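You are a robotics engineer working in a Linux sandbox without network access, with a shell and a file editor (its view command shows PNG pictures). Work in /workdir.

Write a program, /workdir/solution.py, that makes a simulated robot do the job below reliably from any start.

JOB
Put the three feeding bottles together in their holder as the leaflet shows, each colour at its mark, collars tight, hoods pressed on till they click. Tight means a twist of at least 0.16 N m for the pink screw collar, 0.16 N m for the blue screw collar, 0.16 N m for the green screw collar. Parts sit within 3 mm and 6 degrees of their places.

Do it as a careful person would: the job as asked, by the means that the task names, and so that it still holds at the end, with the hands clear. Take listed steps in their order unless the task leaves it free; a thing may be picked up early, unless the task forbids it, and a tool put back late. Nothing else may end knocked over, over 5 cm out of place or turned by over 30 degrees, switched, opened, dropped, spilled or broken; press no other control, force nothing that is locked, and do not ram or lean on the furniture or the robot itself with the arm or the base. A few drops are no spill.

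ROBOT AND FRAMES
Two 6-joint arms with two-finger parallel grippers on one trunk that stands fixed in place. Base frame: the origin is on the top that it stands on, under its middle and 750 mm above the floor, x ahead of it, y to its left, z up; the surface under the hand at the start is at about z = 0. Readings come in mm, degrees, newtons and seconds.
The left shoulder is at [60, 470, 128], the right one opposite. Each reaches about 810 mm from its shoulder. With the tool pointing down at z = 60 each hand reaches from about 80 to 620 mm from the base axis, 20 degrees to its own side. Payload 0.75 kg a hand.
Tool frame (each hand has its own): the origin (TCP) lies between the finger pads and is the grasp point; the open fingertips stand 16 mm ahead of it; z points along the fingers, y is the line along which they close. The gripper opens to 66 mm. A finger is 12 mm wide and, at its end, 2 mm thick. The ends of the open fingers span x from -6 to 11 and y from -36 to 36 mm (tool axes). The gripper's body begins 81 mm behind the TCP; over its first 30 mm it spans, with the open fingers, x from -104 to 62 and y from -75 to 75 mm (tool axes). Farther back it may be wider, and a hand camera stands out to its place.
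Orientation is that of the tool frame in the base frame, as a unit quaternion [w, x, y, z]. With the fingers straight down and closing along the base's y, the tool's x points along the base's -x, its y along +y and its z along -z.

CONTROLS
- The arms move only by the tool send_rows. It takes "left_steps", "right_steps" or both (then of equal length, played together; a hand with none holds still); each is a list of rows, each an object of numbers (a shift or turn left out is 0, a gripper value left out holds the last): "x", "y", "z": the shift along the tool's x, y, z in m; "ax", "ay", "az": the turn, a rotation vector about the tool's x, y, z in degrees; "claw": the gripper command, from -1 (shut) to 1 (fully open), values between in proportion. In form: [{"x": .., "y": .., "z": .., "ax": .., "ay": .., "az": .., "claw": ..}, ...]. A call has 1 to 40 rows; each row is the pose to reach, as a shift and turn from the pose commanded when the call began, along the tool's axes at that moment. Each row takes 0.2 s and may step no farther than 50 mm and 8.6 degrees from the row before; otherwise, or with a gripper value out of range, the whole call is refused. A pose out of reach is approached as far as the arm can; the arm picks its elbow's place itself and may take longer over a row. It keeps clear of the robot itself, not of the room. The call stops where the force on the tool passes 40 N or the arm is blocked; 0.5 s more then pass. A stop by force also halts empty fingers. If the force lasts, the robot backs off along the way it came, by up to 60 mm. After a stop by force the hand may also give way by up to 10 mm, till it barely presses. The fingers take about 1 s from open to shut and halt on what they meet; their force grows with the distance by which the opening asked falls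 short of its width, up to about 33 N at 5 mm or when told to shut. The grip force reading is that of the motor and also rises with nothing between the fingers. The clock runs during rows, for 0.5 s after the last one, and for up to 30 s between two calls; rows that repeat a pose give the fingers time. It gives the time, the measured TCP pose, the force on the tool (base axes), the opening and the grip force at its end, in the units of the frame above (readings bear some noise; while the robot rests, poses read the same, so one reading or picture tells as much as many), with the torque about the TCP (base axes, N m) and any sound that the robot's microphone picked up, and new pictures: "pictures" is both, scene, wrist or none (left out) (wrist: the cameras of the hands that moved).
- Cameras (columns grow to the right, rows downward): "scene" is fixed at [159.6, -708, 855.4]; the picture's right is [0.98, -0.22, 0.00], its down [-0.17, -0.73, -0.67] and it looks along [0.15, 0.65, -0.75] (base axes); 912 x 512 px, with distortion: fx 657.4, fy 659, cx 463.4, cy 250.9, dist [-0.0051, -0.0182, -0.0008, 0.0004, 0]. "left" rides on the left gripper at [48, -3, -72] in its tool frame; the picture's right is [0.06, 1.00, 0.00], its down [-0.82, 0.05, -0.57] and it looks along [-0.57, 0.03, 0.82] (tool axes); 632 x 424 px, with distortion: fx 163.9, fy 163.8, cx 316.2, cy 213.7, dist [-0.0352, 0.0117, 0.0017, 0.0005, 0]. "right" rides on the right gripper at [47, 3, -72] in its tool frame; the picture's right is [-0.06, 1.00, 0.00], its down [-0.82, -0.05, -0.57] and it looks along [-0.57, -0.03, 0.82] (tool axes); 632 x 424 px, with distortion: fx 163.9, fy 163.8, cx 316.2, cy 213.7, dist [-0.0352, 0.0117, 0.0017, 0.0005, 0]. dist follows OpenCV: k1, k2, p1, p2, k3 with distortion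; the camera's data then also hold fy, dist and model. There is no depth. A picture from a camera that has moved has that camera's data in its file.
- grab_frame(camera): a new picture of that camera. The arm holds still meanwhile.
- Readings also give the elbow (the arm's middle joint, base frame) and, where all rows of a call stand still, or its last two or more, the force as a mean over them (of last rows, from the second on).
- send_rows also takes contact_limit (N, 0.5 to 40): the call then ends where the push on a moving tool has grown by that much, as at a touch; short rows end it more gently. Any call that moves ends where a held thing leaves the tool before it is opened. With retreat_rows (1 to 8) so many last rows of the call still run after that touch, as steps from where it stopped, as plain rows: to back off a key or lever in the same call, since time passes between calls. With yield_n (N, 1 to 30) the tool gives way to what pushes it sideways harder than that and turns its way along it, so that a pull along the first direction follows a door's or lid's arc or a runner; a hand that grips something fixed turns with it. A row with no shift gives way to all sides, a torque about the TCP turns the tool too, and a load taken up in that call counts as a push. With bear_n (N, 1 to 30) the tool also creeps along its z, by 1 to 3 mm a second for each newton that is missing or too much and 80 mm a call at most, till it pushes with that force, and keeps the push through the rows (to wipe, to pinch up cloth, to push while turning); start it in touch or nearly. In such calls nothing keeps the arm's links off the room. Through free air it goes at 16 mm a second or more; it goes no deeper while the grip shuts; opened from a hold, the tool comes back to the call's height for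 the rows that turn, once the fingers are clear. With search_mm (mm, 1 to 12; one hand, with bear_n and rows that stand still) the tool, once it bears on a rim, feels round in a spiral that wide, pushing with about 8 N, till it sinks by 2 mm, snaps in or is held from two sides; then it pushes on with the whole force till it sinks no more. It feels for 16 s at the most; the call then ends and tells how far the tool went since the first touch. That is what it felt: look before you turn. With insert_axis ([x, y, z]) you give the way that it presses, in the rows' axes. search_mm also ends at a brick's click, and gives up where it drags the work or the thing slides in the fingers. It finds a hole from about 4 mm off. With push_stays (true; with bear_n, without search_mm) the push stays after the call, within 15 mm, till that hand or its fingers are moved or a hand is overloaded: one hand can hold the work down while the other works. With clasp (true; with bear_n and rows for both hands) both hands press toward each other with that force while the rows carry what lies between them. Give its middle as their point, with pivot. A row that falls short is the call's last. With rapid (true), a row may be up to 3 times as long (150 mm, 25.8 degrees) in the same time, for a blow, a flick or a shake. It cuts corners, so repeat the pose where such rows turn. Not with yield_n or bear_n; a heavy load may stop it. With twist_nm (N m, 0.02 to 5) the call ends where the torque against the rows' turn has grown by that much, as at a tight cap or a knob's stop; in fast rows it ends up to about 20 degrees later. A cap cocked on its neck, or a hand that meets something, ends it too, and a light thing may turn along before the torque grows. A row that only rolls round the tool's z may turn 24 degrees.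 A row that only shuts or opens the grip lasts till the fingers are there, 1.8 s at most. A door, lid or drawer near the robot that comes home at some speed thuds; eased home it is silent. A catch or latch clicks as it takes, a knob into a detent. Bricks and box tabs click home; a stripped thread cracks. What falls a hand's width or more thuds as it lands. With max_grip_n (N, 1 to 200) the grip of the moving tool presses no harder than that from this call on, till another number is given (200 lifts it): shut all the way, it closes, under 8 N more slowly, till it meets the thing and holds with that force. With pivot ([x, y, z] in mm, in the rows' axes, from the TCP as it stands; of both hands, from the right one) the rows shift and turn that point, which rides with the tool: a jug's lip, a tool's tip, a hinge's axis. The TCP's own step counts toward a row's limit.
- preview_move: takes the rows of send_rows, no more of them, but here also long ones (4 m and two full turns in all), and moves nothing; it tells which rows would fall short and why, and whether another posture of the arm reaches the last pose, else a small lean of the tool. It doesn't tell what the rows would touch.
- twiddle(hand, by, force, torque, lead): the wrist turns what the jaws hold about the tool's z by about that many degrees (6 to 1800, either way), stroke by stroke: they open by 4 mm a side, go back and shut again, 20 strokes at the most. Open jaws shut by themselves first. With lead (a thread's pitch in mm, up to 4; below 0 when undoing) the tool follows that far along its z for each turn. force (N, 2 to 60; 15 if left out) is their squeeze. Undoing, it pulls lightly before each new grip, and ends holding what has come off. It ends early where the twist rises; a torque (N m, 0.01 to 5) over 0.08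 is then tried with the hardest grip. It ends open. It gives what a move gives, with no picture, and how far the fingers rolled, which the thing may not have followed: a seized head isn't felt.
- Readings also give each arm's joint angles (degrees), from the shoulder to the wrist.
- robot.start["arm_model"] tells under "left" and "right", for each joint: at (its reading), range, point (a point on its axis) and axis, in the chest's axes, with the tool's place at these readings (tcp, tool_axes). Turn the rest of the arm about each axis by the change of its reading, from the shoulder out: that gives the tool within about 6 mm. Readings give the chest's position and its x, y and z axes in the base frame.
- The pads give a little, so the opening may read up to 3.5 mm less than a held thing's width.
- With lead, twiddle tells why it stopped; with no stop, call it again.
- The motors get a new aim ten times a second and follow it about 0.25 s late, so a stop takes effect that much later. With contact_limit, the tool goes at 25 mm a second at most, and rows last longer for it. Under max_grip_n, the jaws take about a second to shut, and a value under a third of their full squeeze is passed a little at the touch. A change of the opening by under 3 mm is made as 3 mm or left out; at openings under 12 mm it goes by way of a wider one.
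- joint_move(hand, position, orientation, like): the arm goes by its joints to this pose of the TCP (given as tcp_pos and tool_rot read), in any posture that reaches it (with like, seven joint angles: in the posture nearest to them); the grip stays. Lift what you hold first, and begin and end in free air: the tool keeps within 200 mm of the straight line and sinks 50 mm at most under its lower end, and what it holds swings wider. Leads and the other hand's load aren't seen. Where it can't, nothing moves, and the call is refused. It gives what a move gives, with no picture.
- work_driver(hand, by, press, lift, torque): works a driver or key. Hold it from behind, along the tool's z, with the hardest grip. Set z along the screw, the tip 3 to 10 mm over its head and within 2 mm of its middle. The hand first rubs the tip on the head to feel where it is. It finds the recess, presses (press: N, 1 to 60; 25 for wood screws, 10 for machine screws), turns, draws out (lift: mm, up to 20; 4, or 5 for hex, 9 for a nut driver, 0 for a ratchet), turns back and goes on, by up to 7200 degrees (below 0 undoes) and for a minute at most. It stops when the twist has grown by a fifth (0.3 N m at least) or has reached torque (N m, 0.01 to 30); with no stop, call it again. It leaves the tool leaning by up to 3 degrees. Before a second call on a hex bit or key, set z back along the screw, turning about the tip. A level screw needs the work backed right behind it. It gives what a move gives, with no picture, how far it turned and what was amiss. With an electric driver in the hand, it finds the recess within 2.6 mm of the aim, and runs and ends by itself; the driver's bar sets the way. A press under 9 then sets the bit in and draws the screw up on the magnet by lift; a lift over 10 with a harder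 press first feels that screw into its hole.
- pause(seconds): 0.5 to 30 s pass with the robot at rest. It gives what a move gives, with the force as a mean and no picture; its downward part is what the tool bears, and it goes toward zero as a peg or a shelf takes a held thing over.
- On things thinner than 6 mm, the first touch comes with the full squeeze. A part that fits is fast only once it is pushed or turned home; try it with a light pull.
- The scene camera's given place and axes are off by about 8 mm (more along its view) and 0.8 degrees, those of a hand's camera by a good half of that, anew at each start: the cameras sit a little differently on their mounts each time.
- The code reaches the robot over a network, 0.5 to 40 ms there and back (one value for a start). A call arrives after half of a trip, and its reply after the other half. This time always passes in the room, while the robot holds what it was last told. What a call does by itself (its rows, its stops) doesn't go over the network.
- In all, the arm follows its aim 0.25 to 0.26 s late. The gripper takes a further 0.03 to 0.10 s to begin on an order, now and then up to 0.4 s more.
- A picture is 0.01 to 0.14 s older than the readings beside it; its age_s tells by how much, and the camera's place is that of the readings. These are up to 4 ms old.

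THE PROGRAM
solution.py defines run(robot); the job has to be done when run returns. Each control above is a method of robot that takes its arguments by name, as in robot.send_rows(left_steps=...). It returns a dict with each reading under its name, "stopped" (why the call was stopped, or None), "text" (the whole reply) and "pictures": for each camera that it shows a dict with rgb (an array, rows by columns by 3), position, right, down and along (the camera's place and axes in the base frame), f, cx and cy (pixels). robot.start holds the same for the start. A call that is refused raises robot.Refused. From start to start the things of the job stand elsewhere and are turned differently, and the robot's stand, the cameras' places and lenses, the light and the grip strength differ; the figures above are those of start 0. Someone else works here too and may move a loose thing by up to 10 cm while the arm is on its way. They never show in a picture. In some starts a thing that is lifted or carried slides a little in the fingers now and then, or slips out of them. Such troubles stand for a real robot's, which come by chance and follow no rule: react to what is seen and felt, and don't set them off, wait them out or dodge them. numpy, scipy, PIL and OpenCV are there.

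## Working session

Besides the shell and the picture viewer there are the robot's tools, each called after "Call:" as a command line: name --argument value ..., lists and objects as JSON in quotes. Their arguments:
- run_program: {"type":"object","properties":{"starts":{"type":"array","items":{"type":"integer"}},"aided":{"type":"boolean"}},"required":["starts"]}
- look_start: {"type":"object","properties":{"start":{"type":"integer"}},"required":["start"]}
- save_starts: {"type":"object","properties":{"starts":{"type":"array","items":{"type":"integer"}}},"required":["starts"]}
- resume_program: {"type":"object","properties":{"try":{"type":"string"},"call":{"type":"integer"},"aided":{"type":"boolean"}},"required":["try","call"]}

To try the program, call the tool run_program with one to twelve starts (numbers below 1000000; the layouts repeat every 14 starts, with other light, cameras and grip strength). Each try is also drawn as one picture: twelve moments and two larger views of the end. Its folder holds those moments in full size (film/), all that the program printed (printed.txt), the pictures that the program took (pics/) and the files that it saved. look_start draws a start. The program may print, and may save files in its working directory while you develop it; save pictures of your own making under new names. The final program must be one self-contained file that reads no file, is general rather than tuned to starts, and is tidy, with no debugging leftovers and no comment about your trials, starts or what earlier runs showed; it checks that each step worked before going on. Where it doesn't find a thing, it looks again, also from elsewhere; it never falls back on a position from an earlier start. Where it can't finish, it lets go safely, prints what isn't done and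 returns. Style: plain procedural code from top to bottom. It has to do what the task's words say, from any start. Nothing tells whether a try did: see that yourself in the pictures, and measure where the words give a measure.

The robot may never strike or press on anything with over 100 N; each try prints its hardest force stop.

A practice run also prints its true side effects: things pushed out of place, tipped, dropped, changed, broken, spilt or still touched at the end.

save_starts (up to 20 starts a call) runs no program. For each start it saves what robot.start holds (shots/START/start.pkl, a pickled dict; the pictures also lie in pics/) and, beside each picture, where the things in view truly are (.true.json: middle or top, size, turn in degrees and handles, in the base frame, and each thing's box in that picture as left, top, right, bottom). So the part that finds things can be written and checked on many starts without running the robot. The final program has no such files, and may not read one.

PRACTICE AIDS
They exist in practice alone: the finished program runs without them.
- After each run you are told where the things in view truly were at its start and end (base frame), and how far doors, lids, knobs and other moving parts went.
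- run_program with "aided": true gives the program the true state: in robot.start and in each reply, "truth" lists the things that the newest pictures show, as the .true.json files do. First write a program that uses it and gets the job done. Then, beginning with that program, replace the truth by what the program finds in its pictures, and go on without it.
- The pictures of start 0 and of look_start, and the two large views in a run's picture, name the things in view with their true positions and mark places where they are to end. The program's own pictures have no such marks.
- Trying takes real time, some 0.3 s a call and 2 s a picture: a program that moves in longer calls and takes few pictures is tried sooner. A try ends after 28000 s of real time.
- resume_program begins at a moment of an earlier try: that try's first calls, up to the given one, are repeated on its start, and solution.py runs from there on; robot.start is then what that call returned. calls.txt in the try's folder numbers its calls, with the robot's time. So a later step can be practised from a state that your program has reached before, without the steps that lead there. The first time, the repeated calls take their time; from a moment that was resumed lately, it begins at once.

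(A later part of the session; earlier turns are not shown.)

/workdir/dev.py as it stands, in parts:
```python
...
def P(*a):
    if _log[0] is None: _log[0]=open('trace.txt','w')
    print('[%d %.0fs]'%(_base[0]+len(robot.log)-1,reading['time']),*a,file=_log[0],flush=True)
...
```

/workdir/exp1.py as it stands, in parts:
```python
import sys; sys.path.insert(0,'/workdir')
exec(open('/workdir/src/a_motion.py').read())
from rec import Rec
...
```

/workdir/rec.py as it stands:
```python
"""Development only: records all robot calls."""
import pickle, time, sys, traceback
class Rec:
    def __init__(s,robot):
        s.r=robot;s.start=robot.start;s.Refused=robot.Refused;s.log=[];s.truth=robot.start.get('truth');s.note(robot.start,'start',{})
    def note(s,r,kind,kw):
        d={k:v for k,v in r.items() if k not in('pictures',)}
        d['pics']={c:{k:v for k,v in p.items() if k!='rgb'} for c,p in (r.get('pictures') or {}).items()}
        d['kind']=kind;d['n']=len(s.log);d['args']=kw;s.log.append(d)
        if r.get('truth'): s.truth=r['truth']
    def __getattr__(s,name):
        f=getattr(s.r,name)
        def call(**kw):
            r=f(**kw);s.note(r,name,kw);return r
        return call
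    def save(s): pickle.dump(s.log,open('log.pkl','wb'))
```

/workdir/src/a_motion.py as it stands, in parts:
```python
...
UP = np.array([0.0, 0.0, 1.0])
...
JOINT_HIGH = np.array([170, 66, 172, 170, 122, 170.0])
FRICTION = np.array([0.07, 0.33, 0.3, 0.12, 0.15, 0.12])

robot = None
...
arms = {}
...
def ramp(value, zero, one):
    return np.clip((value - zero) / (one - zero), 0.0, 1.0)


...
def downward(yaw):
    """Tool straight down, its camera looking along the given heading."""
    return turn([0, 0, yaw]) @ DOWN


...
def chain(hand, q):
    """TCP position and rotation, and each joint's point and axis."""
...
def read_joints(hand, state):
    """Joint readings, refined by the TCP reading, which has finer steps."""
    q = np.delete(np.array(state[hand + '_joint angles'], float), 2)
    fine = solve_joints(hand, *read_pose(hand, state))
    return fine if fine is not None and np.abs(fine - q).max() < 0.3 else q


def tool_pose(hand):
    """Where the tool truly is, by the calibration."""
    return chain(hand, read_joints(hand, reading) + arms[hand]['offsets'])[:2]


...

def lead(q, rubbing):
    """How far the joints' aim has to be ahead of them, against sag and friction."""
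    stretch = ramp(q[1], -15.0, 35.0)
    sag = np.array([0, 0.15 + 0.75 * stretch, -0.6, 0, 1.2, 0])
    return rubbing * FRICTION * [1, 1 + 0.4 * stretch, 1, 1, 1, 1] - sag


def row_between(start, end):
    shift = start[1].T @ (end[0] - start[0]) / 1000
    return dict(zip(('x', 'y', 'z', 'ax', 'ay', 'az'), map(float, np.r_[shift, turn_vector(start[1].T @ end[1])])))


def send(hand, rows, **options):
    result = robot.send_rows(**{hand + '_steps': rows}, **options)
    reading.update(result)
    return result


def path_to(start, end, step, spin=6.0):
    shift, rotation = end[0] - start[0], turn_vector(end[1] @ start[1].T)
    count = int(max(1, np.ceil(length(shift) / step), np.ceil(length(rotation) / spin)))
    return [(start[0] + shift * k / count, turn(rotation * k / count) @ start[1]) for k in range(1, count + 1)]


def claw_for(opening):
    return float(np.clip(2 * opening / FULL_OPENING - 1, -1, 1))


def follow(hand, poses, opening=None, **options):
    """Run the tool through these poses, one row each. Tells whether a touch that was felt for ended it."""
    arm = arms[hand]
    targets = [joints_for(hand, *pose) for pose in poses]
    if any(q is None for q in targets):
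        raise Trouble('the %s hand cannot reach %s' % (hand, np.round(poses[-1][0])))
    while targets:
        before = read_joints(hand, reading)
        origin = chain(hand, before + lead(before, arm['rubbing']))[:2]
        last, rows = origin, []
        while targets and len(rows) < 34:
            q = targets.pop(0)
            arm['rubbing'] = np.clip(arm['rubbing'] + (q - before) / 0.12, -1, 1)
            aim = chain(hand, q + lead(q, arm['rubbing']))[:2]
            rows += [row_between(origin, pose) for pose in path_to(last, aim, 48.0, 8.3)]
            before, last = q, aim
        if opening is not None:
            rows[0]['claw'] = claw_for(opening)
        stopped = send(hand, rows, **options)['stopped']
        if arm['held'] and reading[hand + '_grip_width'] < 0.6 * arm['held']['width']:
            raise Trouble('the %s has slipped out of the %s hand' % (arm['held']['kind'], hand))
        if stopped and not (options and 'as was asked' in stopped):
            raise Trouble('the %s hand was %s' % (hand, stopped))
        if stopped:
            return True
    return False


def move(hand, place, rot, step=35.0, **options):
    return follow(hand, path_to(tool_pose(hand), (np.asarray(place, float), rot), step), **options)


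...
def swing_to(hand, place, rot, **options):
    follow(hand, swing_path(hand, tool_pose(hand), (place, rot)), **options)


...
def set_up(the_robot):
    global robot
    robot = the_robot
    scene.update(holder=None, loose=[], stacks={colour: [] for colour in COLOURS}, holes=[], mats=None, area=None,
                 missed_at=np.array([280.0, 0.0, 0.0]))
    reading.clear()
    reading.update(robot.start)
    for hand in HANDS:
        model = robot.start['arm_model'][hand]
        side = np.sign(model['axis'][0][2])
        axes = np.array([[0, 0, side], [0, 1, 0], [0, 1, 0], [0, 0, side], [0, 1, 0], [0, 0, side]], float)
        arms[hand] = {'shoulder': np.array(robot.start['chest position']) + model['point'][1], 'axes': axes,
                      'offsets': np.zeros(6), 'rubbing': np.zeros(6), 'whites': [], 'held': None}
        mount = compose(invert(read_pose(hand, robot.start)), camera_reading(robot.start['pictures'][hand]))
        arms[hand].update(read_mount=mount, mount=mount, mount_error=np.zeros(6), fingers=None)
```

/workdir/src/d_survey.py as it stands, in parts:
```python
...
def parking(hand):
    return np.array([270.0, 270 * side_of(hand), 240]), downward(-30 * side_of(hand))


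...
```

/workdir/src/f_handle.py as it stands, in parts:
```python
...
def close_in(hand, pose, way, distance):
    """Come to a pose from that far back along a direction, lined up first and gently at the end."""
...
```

```bash
cd /workdir && cat runs/014_start3/printed.txt | head -40; python3 lag.py 014_start3 left 0 110
```

```text
swing [ -9  -3  15   0 -11] [-11  -4  18   0 -13] [-10  -7  22   0 -15]
down [  0   2   8   0 -10] [  0   1  16   0 -18] [  0   2  18   0 -20]
up [ 0 -1 -5  0  6] [-7 -7 -3  7 -5] [-8 -6 -8  7 -1]
down [-1  0  6  0 -6] [-1  0  7  0 -8] [-6  6  6  4 -1]
up [ 0  2 -9  0  8] [ -7  -5 -11   7   1] [ -7  -5 -14   7   5]
slow [ 0 -1  9  0 -8] [ -1  -2  12   0 -10] [  5   2   9   0 -12]
swing [ -2  14 -25   0  11] [ -1  16 -28   0  12] [ -1  16 -30   0  14]
down [ 0  1  5  0 -5] [ -4  -3  17   0 -15] [ -4  -2  21   0 -18]
up [  1  -1 -22   0  23] [  1  -1 -24   0  25] [  3  -5 -21  -6  17]
down [  1   2  20   6 -13] [  1   2  24   6 -16] [  1   0  31   6 -21]
up [ 0  0 -6  0  6] [ -1 -12   9   3 -13] [ -1 -12   5   3  -9]
slow [ 1  8  4 -3  5] [ 1  8  7 -3  1] [ 2  5 13 -3 -2]
swing [ -2  10 -16   0   6] [ -2  10 -16   0   6] [ -2  13 -20   0   7]
down [ -2   1  20   8 -13] [ -2   0  28   8 -18] [ -3  -2  36   8 -25]
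up [  0  -6 -18   1   8] [  0  -6 -22   1  12] [ -1  -3 -32   1  18]
down [ 0 -2  9  0 -7] [-2  5 -1  8  5] [-3  3  6  8  0]
up [ 0  0 -6  0  6] [ 2 -5 -2 -7 -2] [ 5 -4 -5 -7  0]
slow [ 0  0  3  0 -4] [ 0 -2  9  0 -7] [ 0 -2  9  0 -7]
  2  9  q [-11.00 108.00] dc [ -2.63 -20.68  41.61   0.27 -21.72] dq [ -2.29 -20.43  41.31   0.34 -21.30] lag [ -0.38  -0.54   0.60   0.01  -1.25]
  3  1  q [-11.00 108.00] dc [  0.00   0.00   0.00   0.00   0.00] dq [ -0.09  -0.03   0.15  -0.00  -0.11] lag [ -0.29  -0.51   0.45   0.01  -1.13]
  4  1  q [-11.00 108.00] dc [  0.00   0.00   0.00   0.00   0.00] dq [ -0.01  -0.01   0.03  -0.00  -0.02] lag [ -0.28  -0.49   0.42   0.01  -1.11]
  5  1  q [-11.00 108.00] dc [  0.00   0.00   0.00   0.00   0.00] dq [  0.00  -0.02   0.04   0.00  -0.02] lag [ -0.28  -0.47   0.38   0.01  -1.09]
  6  4  q [-11.00 114.00] dc [  0.04   1.52   6.26   0.01  -7.78] dq [ -0.04   0.51   6.21  -0.03  -7.55] lag [ -0.20   0.54   0.43   0.05  -1.32]
  7  1  q [-11.00 115.00] dc [  0.00   0.00   0.00   0.00   0.00] dq [  0.00   0.02   0.08   0.00  -0.10] lag [ -0.20   0.52   0.35   0.05  -1.22]
  8  1  q [-11.00 115.00] dc [  0.00   0.00   0.00   0.00   0.00] dq [  0.00  -0.01   0.09   0.00  -0.08] lag [ -0.20   0.53   0.26   0.05  -1.14]
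  9  1  q [-11.00 115.00] dc [  0.00   0.00   0.00   0.00   0.00] dq [  0.00   0.00   0.02   0.00  -0.02] lag [ -0.20   0.52   0.25   0.05  -1.12]
 10  4  q [-11.00 109.00] dc [ -0.04  -1.52  -6.26  -0.01   7.78] dq [  0.12  -0.53  -5.50  -0.16   7.40] lag [ -0.36  -0.47  -0.51   0.20  -0.75]
 11  1  q [-11.00 109.00] dc [  0.00   0.00   0.00   0.00   0.00] dq [  0.00  -0.01  -0.05  -0.00   0.06] lag [ -0.36  -0.46  -0.46   0.20  -0.80]
 12  1  q [-11.00 109.00] dc [  0.00   0.00   0.00   0.00   0.00] dq [ -0.07  -0.06   0.02   0.07  -0.10] lag [ -0.29  -0.40  -0.48   0.13  -0.70]
 13  1  q [-11.00 109.00] dc [  0.00   0.00   0.00   0.00   0.00] dq [ -0.01   0.01  -0.05  -0.00   0.04] lag [ -0.28  -0.41  -0.44   0.13  -0.74]
 14  4  q [-11.00 114.00] dc [  0.04   1.52   6.26   0.01  -7.78] dq [  0.02   0.58   5.20  -0.06  -7.09] lag [ -0.27   0.53   0.62   0.20  -1.42]
 15  1  q [-11.00 114.00] dc [  0.00   0.00   0.00   0.00   0.00] dq [ -0.01  -0.00   0.06   0.00  -0.06] lag [ -0.25   0.53   0.56   0.20  -1.36]
 16  1  q [-11.00 114.00] dc [  0.00   0.00   0.00   0.00   0.00] dq [  0.00   0.00   0.02   0.00  -0.02] lag [ -0.25   0.52   0.54   0.20  -1.34]
 17  1  q [-11.00 114.00] dc [  0.00   0.00   0.00   0.00   0.00] dq [ -0.05   0.05  -0.01   0.04   0.07] lag [ -0.20   0.47   0.56   0.16  -1.41]
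 18  4  q [-11.00 109.00] dc [ -0.04  -1.52  -6.26  -0.01   7.78] dq [  0.07  -0.61  -5.19  -0.05   7.15] lag [ -0.30  -0.44  -0.51   0.20  -0.79]
 19  1  q [-11.00 109.00] dc [  0.00   0.00   0.00   0.00   0.00] dq [ -0.00   0.02  -0.09  -0.00   0.08] lag [ -0.30  -0.45  -0.41   0.20  -0.86]
 20  1  q [-11.00 109.00] dc [  0.00   0.00   0.00   0.00   0.00] dq [ -0.07  -0.07  -0.01   0.07  -0.07] lag [ -0.24  -0.39  -0.40   0.13  -0.80]
 21  1  q [-11.00 109.00] dc [  0.00   0.00   0.00   0.00   0.00] dq [  0.00  -0.00  -0.03  -0.00   0.04] lag [ -0.24  -0.38  -0.37   0.13  -0.84]
 22  4s q [-11.00 111.00] dc [  0.02   0.63   3.24   0.00  -3.87] dq [ -0.07  -0.01   2.19   0.01  -3.27] lag [ -0.15   0.25   0.69   0.12  -1.44]
 23  1  q [-11.00 111.00] dc [  0.00   0.00   0.00   0.00   0.00] dq [  0.00  -0.01   0.09   0.00  -0.08] lag [ -0.16   0.27   0.60   0.12  -1.36]
 24  1  q [-11.00 111.00] dc [  0.00   0.00   0.00   0.00   0.00] dq [ -0.01  -0.01   0.03   0.00  -0.02] lag [ -0.14   0.28   0.57   0.12  -1.34]
 25  1  q [-11.00 111.00] dc [  0.00   0.00   0.00   0.00   0.00] dq [  0.07   0.05  -0.03  -0.00  -0.02] lag [ -0.21   0.23   0.59   0.12  -1.32]
 26  2  q [-11.00 111.00] dc [  0.00   0.04   0.16   0.00  -0.19] dq [ -0.07  -0.00   0.08   0.00  -0.08] lag [ -0.14   0.27   0.67   0.12  -1.44]
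 27  2  q [-11.00 112.00] dc [  0.00   0.04   0.16   0.00  -0.19] dq [ -0.00   0.01   0.46   0.04  -0.36] lag [ -0.14   0.31   0.36   0.09  -1.28]
 28  2  q [-11.00 112.00] dc [  0.00   0.04   0.16   0.00  -0.19] dq [ -0.01   0.00   0.25   0.00  -0.25] lag [ -0.12   0.34   0.27   0.09  -1.22]
 29  2  q [-11.00 112.00] dc [  0.00   0.04   0.15   0.00  -0.19] dq [ -0.03   0.05   0.10   0.00  -0.16] lag [ -0.09   0.33   0.32   0.09  -1.26]
 30  2  q [-11.00 112.00] dc [  0.00   0.04   0.15   0.00  -0.19] dq [  0.04  -0.03   0.07  -0.07  -0.26] lag [ -0.14   0.40   0.41   0.16  -1.19]
 31  2  q [-11.00 112.00] dc [  0.00   0.04   0.15   0.00  -0.19] dq [ -0.01  -0.01   0.05   0.00  -0.04] lag [ -0.12   0.44   0.52   0.16  -1.35]
 32  2  q [-11.00 112.00] dc [  0.00   0.04   0.15   0.00  -0.19] dq [  0.03   0.10   0.05  -0.04  -0.27] lag [ -0.15   0.38   0.62   0.19  -1.28]
 33  2  q [-11.00 112.00] dc [  0.00   0.04   0.15   0.00  -0.20] dq [ -0.01   0.04   0.11   0.00  -0.16] lag [ -0.14   0.38   0.66   0.19  -1.32]
 34  2  q [-11.00 113.00] dc [ -0.00  -0.04  -0.15  -0.00   0.20] dq [  0.01   0.02   0.10   0.04  -0.01] lag [ -0.14   0.33   0.40   0.16  -1.12]
 35  2  q [-11.00 113.00] dc [ -0.00  -0.04  -0.15  -0.00   0.19] dq [ -0.01  -0.01   0.03   0.00  -0.02] lag [ -0.13   0.29   0.22   0.16  -0.90]
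 36  2  q [-11.00 113.00] dc [ -0.00  -0.04  -0.15  -0.00   0.19] dq [  0.05   0.04  -0.03  -0.08   0.13] lag [ -0.19   0.21   0.09   0.23  -0.83]
 37  2  q [-11.00 113.00] dc [ -0.00  -0.04  -0.15  -0.00   0.19] dq [ -0.07   0.01  -0.01   0.07   0.22] lag [ -0.12   0.16  -0.05   0.16  -0.86]
 38  2  q [-11.00 113.00] dc [ -0.00  -0.04  -0.15  -0.00   0.19] dq [  0.06  -0.04   0.02  -0.08   0.16] lag [ -0.18   0.16  -0.23   0.24  -0.83]
 39  2  q [-11.00 113.00] dc [ -0.00  -0.04  -0.16  -0.00   0.19] dq [ -0.05  -0.01  -0.03   0.07   0.26] lag [ -0.12   0.13  -0.36   0.16  -0.89]
 40  2  q [-11.00 112.00] dc [ -0.00  -0.04  -0.16  -0.00   0.19] dq [ -0.01   0.01  -0.13   0.04   0.23] lag [ -0.11   0.08  -0.39   0.13  -0.92]
 41  2  q [-11.00 112.00] dc [ -0.00  -0.04  -0.16  -0.00   0.19] dq [  0.04   0.05  -0.08  -0.07   0.18] lag [ -0.15  -0.00  -0.46   0.20  -0.91]
 42  2  q [-11.00 112.00] dc [ -0.00  -0.04  -0.16  -0.00   0.19] dq [  0.02  -0.07  -0.10   0.00   0.18] lag [ -0.17   0.03  -0.51   0.20  -0.89]
 43  2  q [-11.00 112.00] dc [ -0.00  -0.04  -0.16  -0.00   0.19] dq [  0.00  -0.04  -0.05  -0.00   0.10] lag [ -0.17   0.04  -0.61   0.20  -0.79]
 44  2  q [-11.00 112.00] dc [ -0.00  -0.04  -0.16  -0.00   0.19] dq [ -0.00  -0.01  -0.20  -0.00   0.21] lag [ -0.17   0.02  -0.57   0.20  -0.81]
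 45  2  q [-11.00 112.00] dc [ -0.00  -0.04  -0.16  -0.00   0.19] dq [  0.02   0.01  -0.25   0.00   0.23] lag [ -0.20  -0.03  -0.48   0.20  -0.85]
 46  2  q [-11.00 112.00] dc [ -0.00  -0.03  -0.16  -0.00   0.19] dq [ -0.06   0.01  -0.24  -0.00   0.23] lag [ -0.14  -0.08  -0.40   0.20  -0.89]
 47  2  q [-11.00 111.00] dc [ -0.00  -0.03  -0.16  -0.00   0.19] dq [  0.03  -0.03  -0.30   0.00   0.33] lag [ -0.17  -0.08  -0.26   0.20  -1.02]
 48  2  q [-11.00 111.00] dc [ -0.00  -0.03  -0.16  -0.00   0.19] dq [ -0.00   0.02  -0.07  -0.00   0.06] lag [ -0.17  -0.13  -0.34   0.20  -0.89]
 49  2  q [-11.00 111.00] dc [ -0.00  -0.03  -0.16  -0.00   0.19] dq [  0.01   0.01  -0.20   0.00   0.19] lag [ -0.18  -0.17  -0.30   0.20  -0.89]
 50  2  q [-11.00 111.00] dc [  0.00   0.03   0.16   0.00  -0.19] dq [ -0.00   0.02  -0.06  -0.00   0.04] lag [ -0.18  -0.16  -0.08   0.20  -1.12]
 51  2  q [-11.00 111.00] dc [  0.00   0.03   0.16   0.00  -0.19] dq [  0.00  -0.00  -0.02  -0.00   0.02] lag [ -0.18  -0.12   0.09   0.20  -1.33]
 52  2  q [-11.00 111.00] dc [  0.00   0.03   0.16   0.00  -0.19] dq [ -0.00   0.02  -0.04  -0.00   0.02] lag [ -0.17  -0.11   0.30   0.20  -1.55]
 53  2  q [-11.00 111.00] dc [  0.00   0.03   0.16   0.00  -0.19] dq [ -0.07  -0.02   0.06   0.00  -0.40] lag [ -0.11  -0.06   0.40   0.20  -1.34]
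 54  2  q [-11.00 111.00] dc [  0.00   0.04   0.16   0.00  -0.19] dq [ -0.06   0.04  -0.02   0.07  -0.16] lag [ -0.05  -0.06   0.58   0.12  -1.37]
 55  2  q [-11.00 111.00] dc [  0.00   0.04   0.16   0.00  -0.19] dq [ -0.02  -0.09   0.13   0.04  -0.29] lag [ -0.03   0.07   0.60   0.08  -1.27]
 56  2  q [-11.00 111.00] dc [  0.00   0.04   0.16   0.00  -0.19] dq [  0.03   0.01   0.28  -0.07  -0.15] lag [ -0.06   0.09   0.48   0.16  -1.32]
 57  2  q [-11.00 111.00] dc [  0.00   0.04   0.16   0.00  -0.19] dq [  0.03  -0.07   0.11  -0.07  -0.26] lag [ -0.09   0.20   0.53   0.23  -1.26]
 58  2  q [-11.00 112.00] dc [  0.00   0.04   0.16   0.00  -0.19] dq [  0.00   0.06   0.31   0.07  -0.15] lag [ -0.09   0.18   0.38   0.16  -1.30]
 59  2  q [-11.00 112.00] dc [  0.00   0.04   0.16   0.00  -0.19] dq [ -0.07  -0.04   0.10   0.08  -0.20] lag [ -0.02   0.26   0.43   0.09  -1.30]
 60  2  q [-11.00 112.00] dc [  0.00   0.04   0.16   0.00  -0.19] dq [  0.05   0.04   0.11  -0.15  -0.23] lag [ -0.08   0.26   0.47   0.23  -1.26]
 61  2  q [-11.00 112.00] dc [  0.00   0.04   0.15   0.00  -0.19] dq [ -0.05  -0.00   0.31   0.07  -0.09] lag [ -0.02   0.30   0.32   0.16  -1.36]
 62  2  q [-11.00 112.00] dc [  0.00   0.04   0.15   0.00  -0.19] dq [ -0.00   0.04   0.04   0.00  -0.08] lag [ -0.02   0.30   0.43   0.16  -1.48]
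 63  2  q [-11.00 112.00] dc [  0.00   0.04   0.15   0.00  -0.19] dq [  0.06  -0.01   0.22  -0.07  -0.43] lag [ -0.08   0.35   0.36   0.23  -1.24]
 64  2  q [-11.00 112.00] dc [ -0.13   0.03  -0.03   0.00   0.00] dq [  0.00   0.01   0.03   0.00  -0.04] lag [ -0.21   0.37   0.30   0.23  -1.20]
 65  2  q [-11.00 113.00] dc [ -0.13   0.03  -0.03   0.00   0.00] dq [ -0.06   0.00   0.02   0.00  -0.02] lag [ -0.29   0.39   0.26   0.24  -1.18]
 66  2  q [-11.00 113.00] dc [ -0.13   0.03  -0.03   0.00   0.00] dq [ -0.22  -0.04   0.04   0.00   0.00] lag [ -0.20   0.46   0.19   0.24  -1.18]
 67  2  q [-11.00 113.00] dc [ -0.13   0.03  -0.03   0.00   0.00] dq [ -0.07   0.01   0.01   0.00  -0.02] lag [ -0.26   0.47   0.16   0.24  -1.16]
 68  2  q [-11.00 113.00] dc [ -0.13   0.03  -0.03   0.00   0.00] dq [ -0.26  -0.02   0.02   0.00   0.00] lag [ -0.14   0.53   0.11   0.24  -1.16]
 69  2  q [-11.00 113.00] dc [ -0.13   0.03  -0.03   0.00   0.00] dq [ -0.07  -0.01   0.03   0.00  -0.02] lag [ -0.20   0.57   0.05   0.24  -1.14]
 70  2  q [-11.00 113.00] dc [  0.13  -0.03   0.03  -0.00  -0.00] dq [ -0.01   0.02   0.00   0.00  -0.02] lag [ -0.05   0.52   0.07   0.24  -1.12]
 71  2  q [-11.00 113.00] dc [  0.13  -0.03   0.03  -0.00  -0.00] dq [  0.00   0.00   0.02   0.00  -0.02] lag [  0.08   0.49   0.09   0.24  -1.10]
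 72  2  q [-11.00 113.00] dc [  0.13  -0.03   0.03  -0.00  -0.00] dq [  0.17   0.01   0.01  -0.00  -0.02] lag [  0.05   0.45   0.10   0.24  -1.08]
 73  2  q [-11.00 113.00] dc [  0.13  -0.03   0.03  -0.00  -0.00] dq [ -0.06   0.04   0.02   0.00  -0.06] lag [  0.24   0.39   0.11   0.23  -1.03]
 74  2  q [-11.00 113.00] dc [  0.13  -0.03   0.03  -0.00  -0.00] dq [  0.33  -0.01   0.01  -0.00  -0.00] lag [  0.04   0.37   0.12   0.23  -1.03]
 75  2  q [-11.00 113.00] dc [  0.13  -0.03   0.03  -0.00  -0.00] dq [  0.14  -0.02   0.04  -0.00  -0.02] lag [  0.03   0.36   0.12   0.23  -1.01]
 76  2  q [-11.00 113.00] dc [  0.13  -0.03   0.03  -0.00  -0.00] dq [  0.00   0.00   0.02   0.00  -0.02] lag [  0.16   0.33   0.13   0.23  -0.99]
 77  2  q [-11.00 113.00] dc [  0.13  -0.03   0.03  -0.00  -0.00] dq [  0.25  -0.01   0.01  -0.00  -0.00] lag [  0.05   0.32   0.14   0.23  -0.99]
 78  2  q [-11.00 113.00] dc [ -0.13   0.03  -0.03   0.00   0.00] dq [  0.00  -0.02   0.04  -0.00  -0.02] lag [ -0.09   0.37   0.07   0.23  -0.97]
 79  2  q [-11.00 113.00] dc [ -0.13   0.03  -0.03   0.00   0.00] dq [  0.00   0.00   0.02   0.00  -0.02] lag [ -0.22   0.39   0.03   0.23  -0.95]
 80  2  q [-11.00 113.00] dc [ -0.13   0.03  -0.03   0.00   0.00] dq [ -0.04  -0.01   0.03   0.00  -0.02] lag [ -0.31   0.43  -0.03   0.24  -0.93]
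 81  2  q [-11.00 113.00] dc [ -0.13   0.03  -0.03   0.00   0.00] dq [  0.00   0.00   0.00   0.00   0.00] lag [ -0.45   0.46  -0.06   0.24  -0.93]
 82  2  q [-11.00 113.00] dc [ -0.13   0.03  -0.03   0.00   0.00] dq [ -0.33   0.12  -0.06   0.04   0.05] lag [ -0.25   0.36  -0.02   0.20  -0.98]
 83  2  q [-11.00 113.00] dc [ -0.13   0.03  -0.03   0.00   0.00] dq [ -0.06  -0.00   0.00   0.00   0.00] lag [ -0.33   0.40  -0.05   0.20  -0.98]
 84  6  q [ 20.00  69.00] dc [ 16.53  31.12 -45.00  -0.05  13.99] dq [ 16.33  30.97 -43.78   0.15  13.07] lag [ -0.12   0.54  -1.28   0.00  -0.07]
 85  1  q [ 20.00  69.00] dc [  0.00   0.00   0.00   0.00   0.00] dq [ -0.02   0.14  -0.25   0.00   0.11] lag [ -0.10   0.40  -1.03   0.00  -0.18]
 86  1  q [ 20.00  69.00] dc [  0.00   0.00   0.00   0.00   0.00] dq [  0.01   0.02  -0.03   0.00   0.01] lag [ -0.11   0.38  -1.00   0.00  -0.19]
 87  1  q [ 20.00  69.00] dc [  0.00   0.00   0.00   0.00   0.00] dq [  0.00   0.00  -0.02   0.00   0.02] lag [ -0.11   0.38  -0.98   0.00  -0.21]
 88  4  q [ 20.00  75.00] dc [  0.02   0.36   7.10   0.00  -7.46] dq [ -0.02   0.27   6.04   0.10  -6.79] lag [ -0.07   0.47   0.08  -0.09  -0.87]
 89  1  q [ 20.00  75.00] dc [  0.00   0.00   0.00   0.00   0.00] dq [  0.00   0.01   0.05   0.00  -0.05] lag [ -0.07   0.46   0.03  -0.09  -0.82]
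 90  1  q [ 20.00  75.00] dc [  0.00   0.00   0.00   0.00   0.00] dq [ -0.04  -0.03   0.12   0.00  -0.09] lag [ -0.03   0.49  -0.09  -0.09  -0.72]
 91  1  q [ 20.00  75.00] dc [  0.00   0.00   0.00   0.00   0.00] dq [  0.00   0.00   0.03   0.00  -0.04] lag [ -0.03   0.49  -0.13  -0.09  -0.69]
 92  4  q [ 20.00  69.00] dc [ -0.02  -0.36  -7.10  -0.00   7.46] dq [  0.05   0.11  -5.90  -0.10   6.68] lag [ -0.10   0.02  -1.33   0.00   0.09]
 93  1  q [ 20.00  69.00] dc [  0.00   0.00   0.00   0.00   0.00] dq [  0.01  -0.01  -0.22   0.00   0.23] lag [ -0.11   0.03  -1.11   0.00  -0.14]
 94  1  q [ 20.00  69.00] dc [  0.00   0.00   0.00   0.00   0.00] dq [  0.00   0.00  -0.02   0.00   0.02] lag [ -0.11   0.03  -1.09   0.00  -0.16]
 95  1  q [ 20.00  69.00] dc [  0.00   0.00   0.00   0.00   0.00] dq [  0.02  -0.04   0.03  -0.06  -0.08] lag [ -0.13   0.07  -1.11   0.06  -0.08]
 96  4  q [ 20.00  75.00] dc [  0.02   0.36   7.10   0.00  -7.46] dq [ -0.06   0.01   5.87   0.06  -6.61] lag [ -0.05   0.42   0.12   0.00  -0.92]
 97  1  q [ 20.00  75.00] dc [  0.00   0.00   0.00   0.00   0.00] dq [  0.01   0.02   0.20   0.06  -0.13] lag [ -0.06   0.40  -0.09  -0.06  -0.80]
 98  1  q [ 20.00  75.00] dc [  0.00   0.00   0.00   0.00   0.00] dq [  0.00   0.00   0.03   0.00  -0.04] lag [ -0.06   0.40  -0.12  -0.06  -0.76]
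 99  1  q [ 20.00  75.00] dc [  0.00   0.00   0.00   0.00   0.00] dq [  0.01  -0.02   0.08   0.00  -0.05] lag [ -0.07   0.42  -0.20  -0.06  -0.71]
100  4  q [ 20.00  69.00] dc [ -0.02  -0.36  -7.10  -0.00   7.46] dq [  0.05   0.16  -6.29  -0.09   7.02] lag [ -0.14  -0.10  -1.00   0.03  -0.27]
101  1  q [ 20.00  69.00] dc [  0.00   0.00   0.00   0.00   0.00] dq [  0.00   0.00  -0.06   0.00   0.06] lag [ -0.14  -0.10  -0.94   0.03  -0.33]
102  1  q [ 20.00  69.00] dc [  0.00   0.00   0.00   0.00   0.00] dq [ -0.01  -0.12   0.15   0.03  -0.18] lag [ -0.13   0.02  -1.09   0.00  -0.15]
103  1  q [ 20.00  69.00] dc [  0.00   0.00   0.00   0.00   0.00] dq [  0.00   0.00  -0.04   0.00   0.04] lag [ -0.13   0.02  -1.05   0.00  -0.18]
104  4s q [ 20.00  71.00] dc [  0.01   0.04   3.76   0.00  -3.80] dq [ -0.03  -0.02   2.63   0.03  -3.18] lag [ -0.09   0.08   0.08  -0.03  -0.80]
105  1  q [ 20.00  71.00] dc [  0.00   0.00   0.00   0.00   0.00] dq [  0.01   0.08   0.04  -0.03   0.05] lag [ -0.10   0.00   0.04   0.00  -0.85]
106  1  q [ 20.00  71.00] dc [  0.00   0.00   0.00   0.00   0.00] dq [  0.00   0.00   0.04   0.00  -0.04] lag [ -0.10   0.00   0.01   0.00  -0.81]
107  1  q [ 20.00  72.00] dc [  0.00   0.00   0.00   0.00   0.00] dq [  0.01  -0.03   0.06   0.00  -0.03] lag [ -0.11   0.03  -0.06   0.00  -0.78]
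108  2  q [ 20.00  72.00] dc [  0.00   0.01   0.18   0.00  -0.19] dq [ -0.01  -0.07   0.15   0.03  -0.23] lag [ -0.09   0.11  -0.03  -0.03  -0.73]
109  2  q [ 20.00  72.00] dc [  0.00   0.01   0.18   0.00  -0.19] dq [ -0.04   0.06   0.09   0.10  -0.21] lag [ -0.05   0.07   0.06  -0.13  -0.71]
110  2  q [ 20.00  72.00] dc [  0.00   0.01   0.17   0.00  -0.19] dq [  0.01   0.02   0.30  -0.03  -0.16] lag [ -0.06   0.06  -0.06  -0.09  -0.74]
111  2  q [ 20.00  72.00] dc [  0.00   0.01   0.17   0.00  -0.18] dq [  0.03  -0.02   0.07  -0.06  -0.14] lag [ -0.09   0.09   0.04  -0.03  -0.78]
```

View /workdir/start0/pics/000_scene.png

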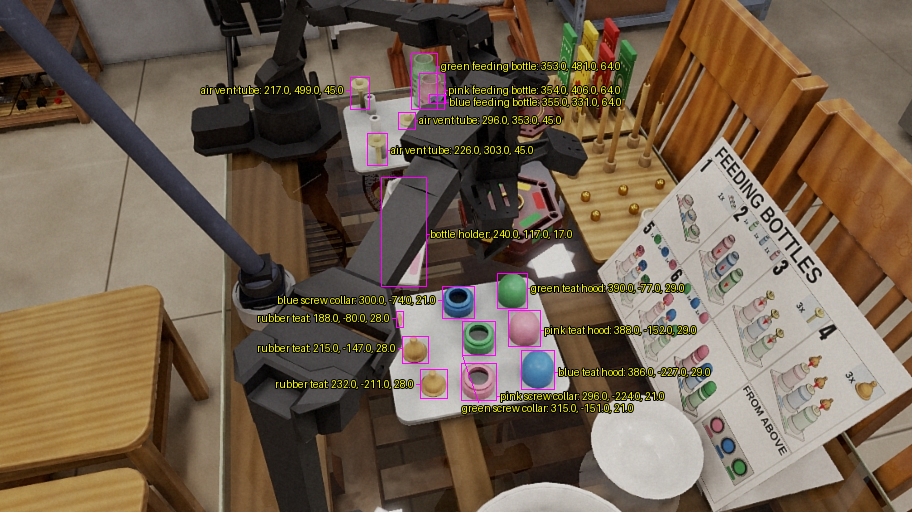

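```bash
cd /workdir && python3 - <<'EOF'
import re
s=open('src/a_motion.py').read()
s=s.replace("FRICTION = np.array([0.07, 0.33, 0.3, 0.12, 0.15, 0.12])","# A first guess at how far friction keeps each joint behind its aim (degrees).\nFRICTION = np.array([0.15, 0.42, 0.48, 0.12, 0.27, 0.12])")
old=s[s.index("def lead(q, rubbing):"):s.index("def row_between")]
new='''def lead(arm, q):
    """How far the joints' aim has to be ahead of them, against sag and friction."""
    stretch = ramp(q[1], -15.0, 35.0)
    sag = np.array([0, 0.15 + 0.75 * stretch, -0.6, 0, 1.2, 0])
    return arm['rubbing'] * arm['friction'] * [1, 1 + 0.4 * stretch, 1, 1, 1, 1] - sag


def note_lag(arm, turned, short, reversal):
    """Learn from how far the joints turned and fell short: their friction, and how hard each now leans on it."""
    if np.abs(turned[:5]).max() < 12:
        arm['friction'] = np.clip(arm['friction'] + 0.06 * np.clip(short, -0.5, 0.5) * reversal, 0.4 * FRICTION, 2 * FRICTION)
    arm['rubbing'] = np.clip(arm['rubbing'] + short / arm['friction'] * ramp(np.abs(turned), 2.0, 0.0), -1, 1)


'''
s=s.replace(old,new)
old=s[s.index("    while targets:\n        before"):s.index("        if arm['held'] and reading")]
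new='''    while targets:
        start = last = read_joints(hand, reading)
        origin = aim = chain(hand, start + lead(arm, start))[:2]
        rubbed, rows = arm['rubbing'], []
        while targets and len(rows) < 32:
            q, earlier = targets.pop(0), aim
            arm['rubbing'] = np.clip(arm['rubbing'] + (q - last) / 0.08, -1, 1)
            last, aim = q, chain(hand, q + lead(arm, q))[:2]
            rows += [row_between(origin, pose) for pose in path_to(earlier, aim, 48.0, 8.3)]
        rows = rows + [dict(rows[-1])] * 2
        if opening is not None:
            rows[0]['claw'] = claw_for(opening)
        stopped = send(hand, rows, **options)['stopped']
        if not stopped:
            now = read_joints(hand, reading)
            note_lag(arm, now - start, last - now, (arm['rubbing'] - rubbed) * (not options))
'''
s=s.replace(old,new)
s=s.replace("'offsets': np.zeros(6), 'rubbing': np.zeros(6), 'whites'","'offsets': np.zeros(6), 'friction': FRICTION, 'rubbing': np.zeros(6), 'whites'")
open('src/a_motion.py','w').write(s)
EOF
cat > solution.py <<'EOF'
exec(open('/workdir/dev.py').read())
def run(r):
    set_up(Rec(r));h='left'
    swing_to('right',*parking('right'))
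    rng=np.random.default_rng(0)
    for place in ([260,250,160.],[260,60,160.],[230,-20,110.],[350,400,130.],[260,160,160.],[220,450,110.],[260,250,160.],[260,60,160.]):
        place=np.array(place);rot=downward(rng.uniform(-90,20))
        swing_to(h,place+[30,20,60],rot)
        P('place',place,arms[h]['friction']*10)
        P('  swing',tool_pose(h)[0]-place-[30,20,60])
        close_in(h,(place,rot),UP,35)
        move(h,place+[0,0,50],rot,12)
    robot.save()
EOF
```

```text
(no output)
```

Call:
run_program --starts '[3,4,6]' --aided true

```text
start 3: the program ran to its end; ended at 98 s after 57 calls; force stops 0; side effects: none; picture: runs/015_start3/film.png
truly, at the start (base frame, mm): bottle holder middle [242.0, 186.0, 17.0], turned -81.0 degrees; pink feeding bottle middle [370.0, 445.0, 64.0], turned -90.0 degrees; air vent tube middle [309.0, 429.0, 45.0], turned 81.0 degrees; rubber teat middle [232.0, -20.0, 28.0], turned -90.0 degrees; blue feeding bottle middle [370.0, 370.0, 64.0], turned -90.0 degrees; air vent tube middle [307.0, 494.0, 45.0], turned 106.0 degrees; rubber teat middle [226.0, -78.0, 28.0], turned -79.0 degrees; green feeding bottle middle [370.0, 520.0, 64.0], turned -90.0 degrees; air vent tube middle [211.0, 493.0, 20.0], turned 89.0 degrees; rubber teat middle [214.0, -203.0, 28.0], turned 161.0 degrees; pink screw collar middle [303.0, -185.0, 21.0], turned 100.0 degrees; pink teat hood middle [405.0, -95.0, 29.0], turned -90.0 degrees; blue screw collar middle [315.0, -20.0, 21.0], turned -90.0 degrees; blue teat hood middle [405.0, -170.0, 29.0], turned -90.0 degrees; green screw collar middle [315.0, -95.0, 21.0], turned -90.0 degrees; green teat hood middle [405.0, -20.0, 29.0], turned -90.0 degrees
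truly, at the end (base frame, mm): bottle holder middle [242.0, 186.0, 17.0], turned -81.0 degrees; pink feeding bottle middle [370.0, 445.0, 64.0], turned -90.0 degrees; air vent tube middle [309.0, 429.0, 45.0], turned 81.0 degrees; rubber teat middle [232.0, -20.0, 28.0], turned -90.0 degrees; blue feeding bottle middle [370.0, 370.0, 64.0], turned -90.0 degrees; air vent tube middle [307.0, 494.0, 45.0], turned 106.0 degrees; rubber teat middle [226.0, -78.0, 28.0], turned -79.0 degrees; green feeding bottle middle [370.0, 520.0, 64.0], turned -90.0 degrees; air vent tube middle [211.0, 493.0, 20.0], turned 89.0 degrees; rubber teat middle [214.0, -203.0, 28.0], turned 161.0 degrees; pink screw collar middle [303.0, -185.0, 21.0], turned 100.0 degrees; pink teat hood middle [405.0, -95.0, 29.0], turned -90.0 degrees; blue screw collar middle [315.0, -20.0, 21.0], turned -90.0 degrees; blue teat hood middle [405.0, -170.0, 29.0], turned -90.0 degrees; green screw collar middle [315.0, -95.0, 21.0], turned -90.0 degrees; green teat hood middle [405.0, -20.0, 29.0], turned -90.0 degrees

start 4: the program ran to its end; ended at 104 s after 65 calls; force stops 0; side effects: none; picture: runs/015_start4/film.png
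truly, at the start (base frame, mm): bottle holder middle [227.0, 168.0, 17.0], turned -91.0 degrees; pink feeding bottle middle [370.0, 445.0, 64.0], turned -90.0 degrees; air vent tube middle [208.0, 533.0, 45.0], turned 31.0 degrees; rubber teat middle [253.0, -34.0, 28.0], turned -25.0 degrees; blue feeding bottle middle [370.0, 370.0, 64.0], turned -90.0 degrees; air vent tube middle [205.0, 405.0, 45.0], turned -135.0 degrees; rubber teat middle [182.0, -36.0, 26.0], turned 72.0 degrees; green feeding bottle middle [400.0, 547.0, 64.0], turned 11.0 degrees; air vent tube middle [279.0, 529.0, 45.0], turned 124.0 degrees; rubber teat middle [240.0, -120.0, 28.0], turned -173.0 degrees; pink screw collar middle [315.0, -170.0, 21.0], turned -90.0 degrees; pink teat hood middle [405.0, -95.0, 29.0], turned -90.0 degrees; blue screw collar middle [315.0, -20.0, 21.0], turned -90.0 degrees; blue teat hood middle [405.0, -170.0, 29.0], turned -90.0 degrees; green screw collar middle [315.0, -95.0, 21.0], turned -90.0 degrees; green teat hood middle [405.0, -20.0, 29.0], turned -90.0 degrees
truly, at the end (base frame, mm): bottle holder middle [227.0, 168.0, 17.0], turned -91.0 degrees; pink feeding bottle middle [370.0, 445.0, 64.0], turned -90.0 degrees; air vent tube middle [208.0, 533.0, 45.0], turned 31.0 degrees; rubber teat middle [253.0, -34.0, 28.0], turned -25.0 degrees; blue feeding bottle middle [370.0, 370.0, 64.0], turned -90.0 degrees; air vent tube middle [205.0, 405.0, 45.0], turned -135.0 degrees; rubber teat middle [182.0, -36.0, 26.0], turned 72.0 degrees; green feeding bottle middle [400.0, 547.0, 64.0], turned 11.0 degrees; air vent tube middle [279.0, 529.0, 45.0], turned 124.0 degrees; rubber teat middle [240.0, -120.0, 28.0], turned -173.0 degrees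; pink screw collar middle [315.0, -170.0, 21.0], turned -90.0 degrees; pink teat hood middle [405.0, -95.0, 29.0], turned -90.0 degrees; blue screw collar middle [315.0, -20.0, 21.0], turned -90.0 degrees; blue teat hood middle [405.0, -170.0, 29.0], turned -90.0 degrees; green screw collar middle [315.0, -95.0, 21.0], turned -90.0 degrees; green teat hood middle [405.0, -20.0, 29.0], turned -90.0 degrees

start 6: the program ran to its end; ended at 109 s after 66 calls; force stops 0; side effects: none; picture: runs/015_start6/film.png
truly, at the start (base frame, mm): bottle holder middle [268.0, 167.0, 17.0], turned -91.0 degrees; pink feeding bottle middle [370.0, 445.0, 64.0], turned -90.0 degrees; air vent tube middle [213.0, 444.0, 45.0], turned -15.0 degrees; rubber teat middle [242.0, -13.0, 28.0], turned 48.0 degrees; blue feeding bottle middle [370.0, 370.0, 64.0], turned -90.0 degrees; air vent tube middle [279.0, 459.0, 45.0], turned -75.0 degrees; rubber teat middle [217.0, -105.0, 28.0], turned -98.0 degrees; green feeding bottle middle [372.0, 535.0, 64.0], turned 128.0 degrees; air vent tube middle [181.0, 539.0, 37.0], turned -58.0 degrees; rubber teat middle [188.0, -162.0, 28.0], turned -109.0 degrees; pink screw collar middle [289.0, -190.0, 21.0], turned -98.0 degrees; pink teat hood middle [388.0, -128.0, 29.0], turned -98.0 degrees; blue screw collar middle [309.0, -41.0, 21.0], turned -98.0 degrees; blue teat hood middle [378.0, -202.0, 29.0], turned -98.0 degrees; green screw collar middle [299.0, -116.0, 21.0], turned -98.0 degrees; green teat hood middle [398.0, -53.0, 29.0], turned -98.0 degrees
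truly, at the end (base frame, mm): bottle holder middle [268.0, 167.0, 17.0], turned -91.0 degrees; pink feeding bottle middle [370.0, 445.0, 64.0], turned -90.0 degrees; air vent tube middle [213.0, 444.0, 45.0], turned -15.0 degrees; rubber teat middle [242.0, -13.0, 28.0], turned 48.0 degrees; blue feeding bottle middle [370.0, 370.0, 64.0], turned -90.0 degrees; air vent tube middle [279.0, 459.0, 45.0], turned -75.0 degrees; rubber teat middle [217.0, -105.0, 28.0], turned -98.0 degrees; green feeding bottle middle [372.0, 535.0, 64.0], turned 128.0 degrees; air vent tube middle [181.0, 539.0, 37.0], turned -58.0 degrees; rubber teat middle [188.0, -162.0, 28.0], turned -109.0 degrees; pink screw collar middle [289.0, -190.0, 21.0], turned -98.0 degrees; pink teat hood middle [388.0, -128.0, 29.0], turned -98.0 degrees; blue screw collar middle [309.0, -41.0, 21.0], turned -98.0 degrees; blue teat hood middle [378.0, -202.0, 29.0], turned -98.0 degrees; green screw collar middle [299.0, -116.0, 21.0], turned -98.0 degrees; green teat hood middle [398.0, -53.0, 29.0], turned -98.0 degrees
```

```bash
cd /workdir && for s in 3 4 6; do echo == $s; cut -c1-110 runs/015_start$s/trace.txt | grep -v swing; done
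```

```text
== 3
[2 4s] place [260. 250. 160.] [1.5 4.2 4.8 1.2 2.7 1.2]
[4 8s]    ease 1 True [-0.9 -0.4  0.9] [0.9, -1.6, 2.0] 
[6 10s]    ease 1 True [ 0.3  0.8 -0.8] [0.4, 0.5, 1.9] 
[8 14s] place [260.  60. 160.] [1.8 4.6 4.  1.3 1.9 1.5]
[10 18s]    ease 1 True [ 0.3  1.4 -1. ] [1.0, -1.8, 3.7] 
[13 21s]    ease 1 True [-0.3  0.3  0.9] [1.0, -1.2, 1.7] 
[15 26s] place [230. -20. 110.] [1.8 4.6 3.3 1.3 1.4 1.4]
[18 29s]    settle 3 [ 0.7  0.3 -1.3] [0.2 0.1 0.3]
[19 31s]    ease 1 True [-0.6  0.3 -0. ] [1.0, -3.9, 2.2] 
[20 33s]    ease 1 True [-0.4 -0.2  1.2] [0.4, -0.2, 1.6] 
[22 38s] place [350. 400. 130.] [1.6 4.6 3.1 1.4 1.6 1.9]
[25 43s]    ease 1 True [ 1.1 -0.3  0.8] [0.6, -0.9, 3.0] 
[28 46s]    settle 3 [-0.7  0.2 -0.3] [-0.   0.2 -0. ]
[29 48s]    ease 1 True [ 0.3  0.2 -0.2] [1.2, 1.0, 2.2] 
[31 54s] place [260. 160. 160.] [1.4 4.5 3.5 1.4 1.9 1.4]
[33 58s]    ease 1 True [-0.7  0.5 -0.8] [1.0, -0.9, 2.5] 
[36 62s]    ease 1 True [-0.4  0.1 -1.2] [0.3, -1.6, 2.4] 
[38 66s] place [220. 450. 110.] [1.4 5.2 4.  1.5 2.1 1.4]
[41 70s]    settle 3 [0.5 0.8 0.5] [ 0.  -0.1  0. ]
[42 72s]    ease 1 True [-0.8  0.1 -1.8] [0.3, 0.6, 2.5] 
[44 75s]    ease 1 True [-0.6 -0.   0.9] [0.4, 0.3, 2.9] 
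[46 79s] place [260. 250. 160.] [1.5 4.4 4.2 1.3 2.5 1.6]
[48 83s]    ease 1 True [-0.3 -0.6  0.3] [-0.3, -0.4, 2.1] 
[49 84s]    ease 1 True [-0.1 -0.6  0. ] [0.2, -0.6, 2.4] 
[51 88s] place [260.  60. 160.] [1.5 5.  3.7 1.3 2.2 2. ]
[54 92s]    settle 3 [ 0.4 -0.   1. ] [ 0.1 -0.   0.1]
[55 94s]    ease 1 True [-0.3 -0.1  0.3] [1.0, -2.6, 2.5] 
[56 96s]    ease 1 True [-0.7  0.3  1.3] [1.1, 0.3, 2.5] 
== 4
[2 4s] place [260. 250. 160.] [1.5 4.2 4.8 1.2 2.7 1.2]
[4 8s]    ease 1 True [-1.   0.6  0.6] [1.0, -0.7, 2.7] 
[6 10s]    ease 1 True [ 0.6 -0.1  1. ] [0.5, -0.4, 2.4] 
[8 14s] place [260.  60. 160.] [1.3 4.8 4.2 1.2 2.5 0.9]
[10 18s]    ease 1 True [-1.2  0.6 -2.3] [0.7, -1.8, 3.3] 
[13 21s]    settle 3 [-0.1  0.  -0.8] [0.  0.  0.1]
[14 22s]    ease 1 True [-1.1  1.5 -2.4] [1.4, -2.8, 2.3] 
[16 26s] place [230. -20. 110.] [1.3 4.8 3.6 1.2 1.4 0.9]
[20 31s]    settle 4 [ 0.5  0.9 -3.4] [ 0.2  0.1 -0. ]
[21 33s]    ease 1 True [-0.5 -0.3  1.7] [0.6, -0.1, 2.3] 
[25 37s]    settle 4 [-0.2  0.4 -0.3] [ 0.  -0.2 -0. ]
[27 40s]    ease 2 True [-0.8 -0.1  0.7] [2.1, -4.9, 2.4] 
[29 45s] place [350. 400. 130.] [0.9 5.1 3.1 1.2 1.7 1.1]
[32 50s]    ease 1 True [-0.5  0.1  0.6] [0.5, 0.2, 2.8] 
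[33 51s]    ease 1 True [-0.3  1.1  1. ] [1.2, -0.7, 3.7] 
[35 57s] place [260. 160. 160.] [1.4 5.2 4.  1.4 2.2 1.3]
[38 62s]    ease 1 True [-0.7 -0.6  2.4] [0.3, 0.0, 3.1] 
[40 65s]    ease 1 True [ 0.4  0.9 -0.5] [-0.1, -0.4, 2.9] 
[42 69s] place [220. 450. 110.] [1.5 5.6 3.8 1.5 1.4 1.6]
[45 74s]    ease 1 True [-0.2 -0.1 -2.6] [0.1, -0.4, 2.5] 
[47 76s]    ease 1 True [ 0.8  0.5 -0.6] [1.0, -0.8, 1.4] 
[49 80s] place [260. 250. 160.] [2.2 4.7 4.1 1.7 1.6 2.2]
[51 84s]    ease 1 True [-0.8  0.   2.3] [1.3, 0.3, 2.9] 
[53 86s]    ease 1 True [-0.6  0.7 -0.7] [0.1, -2.2, 2.1] 
[55 90s] place [260.  60. 160.] [2.2 5.2 3.4 1.6 1.3 1.9]
[58 94s]    settle 3 [ 0.1 -1.4  0.4] [-0.3  0.   0.1]
[59 96s]    ease 1 True [ 0.3 -0.  -1.7] [0.1, -2.2, 1.2] 
[63 101s]    settle 4 [-0.3 -0.2 -0.4] [0.  0.1 0.1]
[64 102s]    ease 1 True [-0.  -0.1  2.5] [0.0, -1.3, 1.4] 
== 6
[2 4s] place [260. 250. 160.] [1.5 4.2 4.8 1.2 2.7 1.2]
[4 8s]    ease 1 True [-0.3  0.8  1.7] [0.0, 0.2, 2.3] 
[7 11s]    settle 3 [ 0.3 -0.6  0.1] [ 0.1 -0.1 -0.1]
[8 13s]    ease 1 True [-0.1 -0.7 -0.5] [0.5, -0.5, 2.0] 
[10 17s] place [260.  60. 160.] [1.7 4.5 4.8 1.2 2.2 1.4]
[13 21s]    settle 3 [-0.3  0.1 -1.8] [0.  0.  0.1]
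[14 23s]    ease 1 True [-0.7  0.4 -1.6] [-0.4, 0.4, 1.3] 
[18 28s]    settle 4 [ 0.4 -1.1  2. ] [-0.3  0.   0.2]
[19 30s]    ease 1 True [ 0.8  0.3 -1.3] [1.5, -1.8, -0.6] 
[21 34s] place [230. -20. 110.] [1.7 4.7 4.5 1.2 1.9 2. ]
[25 39s]    settle 4 [ 0.1 -0.9 -1.2] [ 0.2 -0.1  0.1]
[26 41s]    ease 1 True [-0.6 -0.8  0.8] [2.7, -10.3, 1.0] 
[29 44s]    settle 3 [0.  0.1 0.9] [-0.2 -0.2  0.1]
[30 45s]    ease 1 True [ 0.6  0.2 -1.5] [0.6, -1.5, 3.2] 
[32 51s] place [350. 400. 130.] [1.5 5.3 2.8 1.1 1.1 2.1]
[34 54s]    ease 1 True [ 0.6 -1.3 -0.3] [0.4, 0.6, 2.5] 
[36 57s]    ease 1 True [-1.4  0.8 -0.8] [0.9, 0.0, 3.4] 
[38 63s] place [260. 160. 160.] [1.  5.3 3.  1.1 1.5 2.1]
[42 68s]    settle 4 [0.8 1.4 0.8] [0.1 0.2 0.2]
[43 70s]    ease 1 True [-0.2  0.2  0.9] [0.2, 0.1, 2.3] 
[44 72s]    ease 1 True [-0.9 -1.5 -0.3] [-0.6, -1.2, 2.3] 
[46 76s] place [220. 450. 110.] [0.7 5.8 3.2 1.2 1.6 1.7]
[48 80s]    ease 1 True [-0.2  0.4 -1.3] [0.1, -0.2, 2.7] 
[50 83s]    ease 1 True [ 0.1 -0.4 -0.5] [-0.1, -0.8, 2.0] 
[52 87s] place [260. 250. 160.] [1.2 5.  3.6 1.3 2.  2.4]
[55 92s]    ease 1 True [-0.5 -0.3  0.7] [0.4, -0.6, 1.8] 
[56 93s]    ease 1 True [0.4 0.4 0.4] [-0.2, -1.1, 1.9] 
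[58 97s] place [260.  60. 160.] [1.6 5.3 3.6 1.3 2.  2.4]
[60 101s]    ease 1 True [3.5 0.6 1.6] [-0.2, -1.0, 2.8] 
[64 105s]    settle 4 [-0.2  0.4 -0.4] [ 0.2  0.1 -0.1]
[65 107s]    ease 1 True [-0.5  0.5 -0.5] [2.8, -5.1, 0.9] 
```

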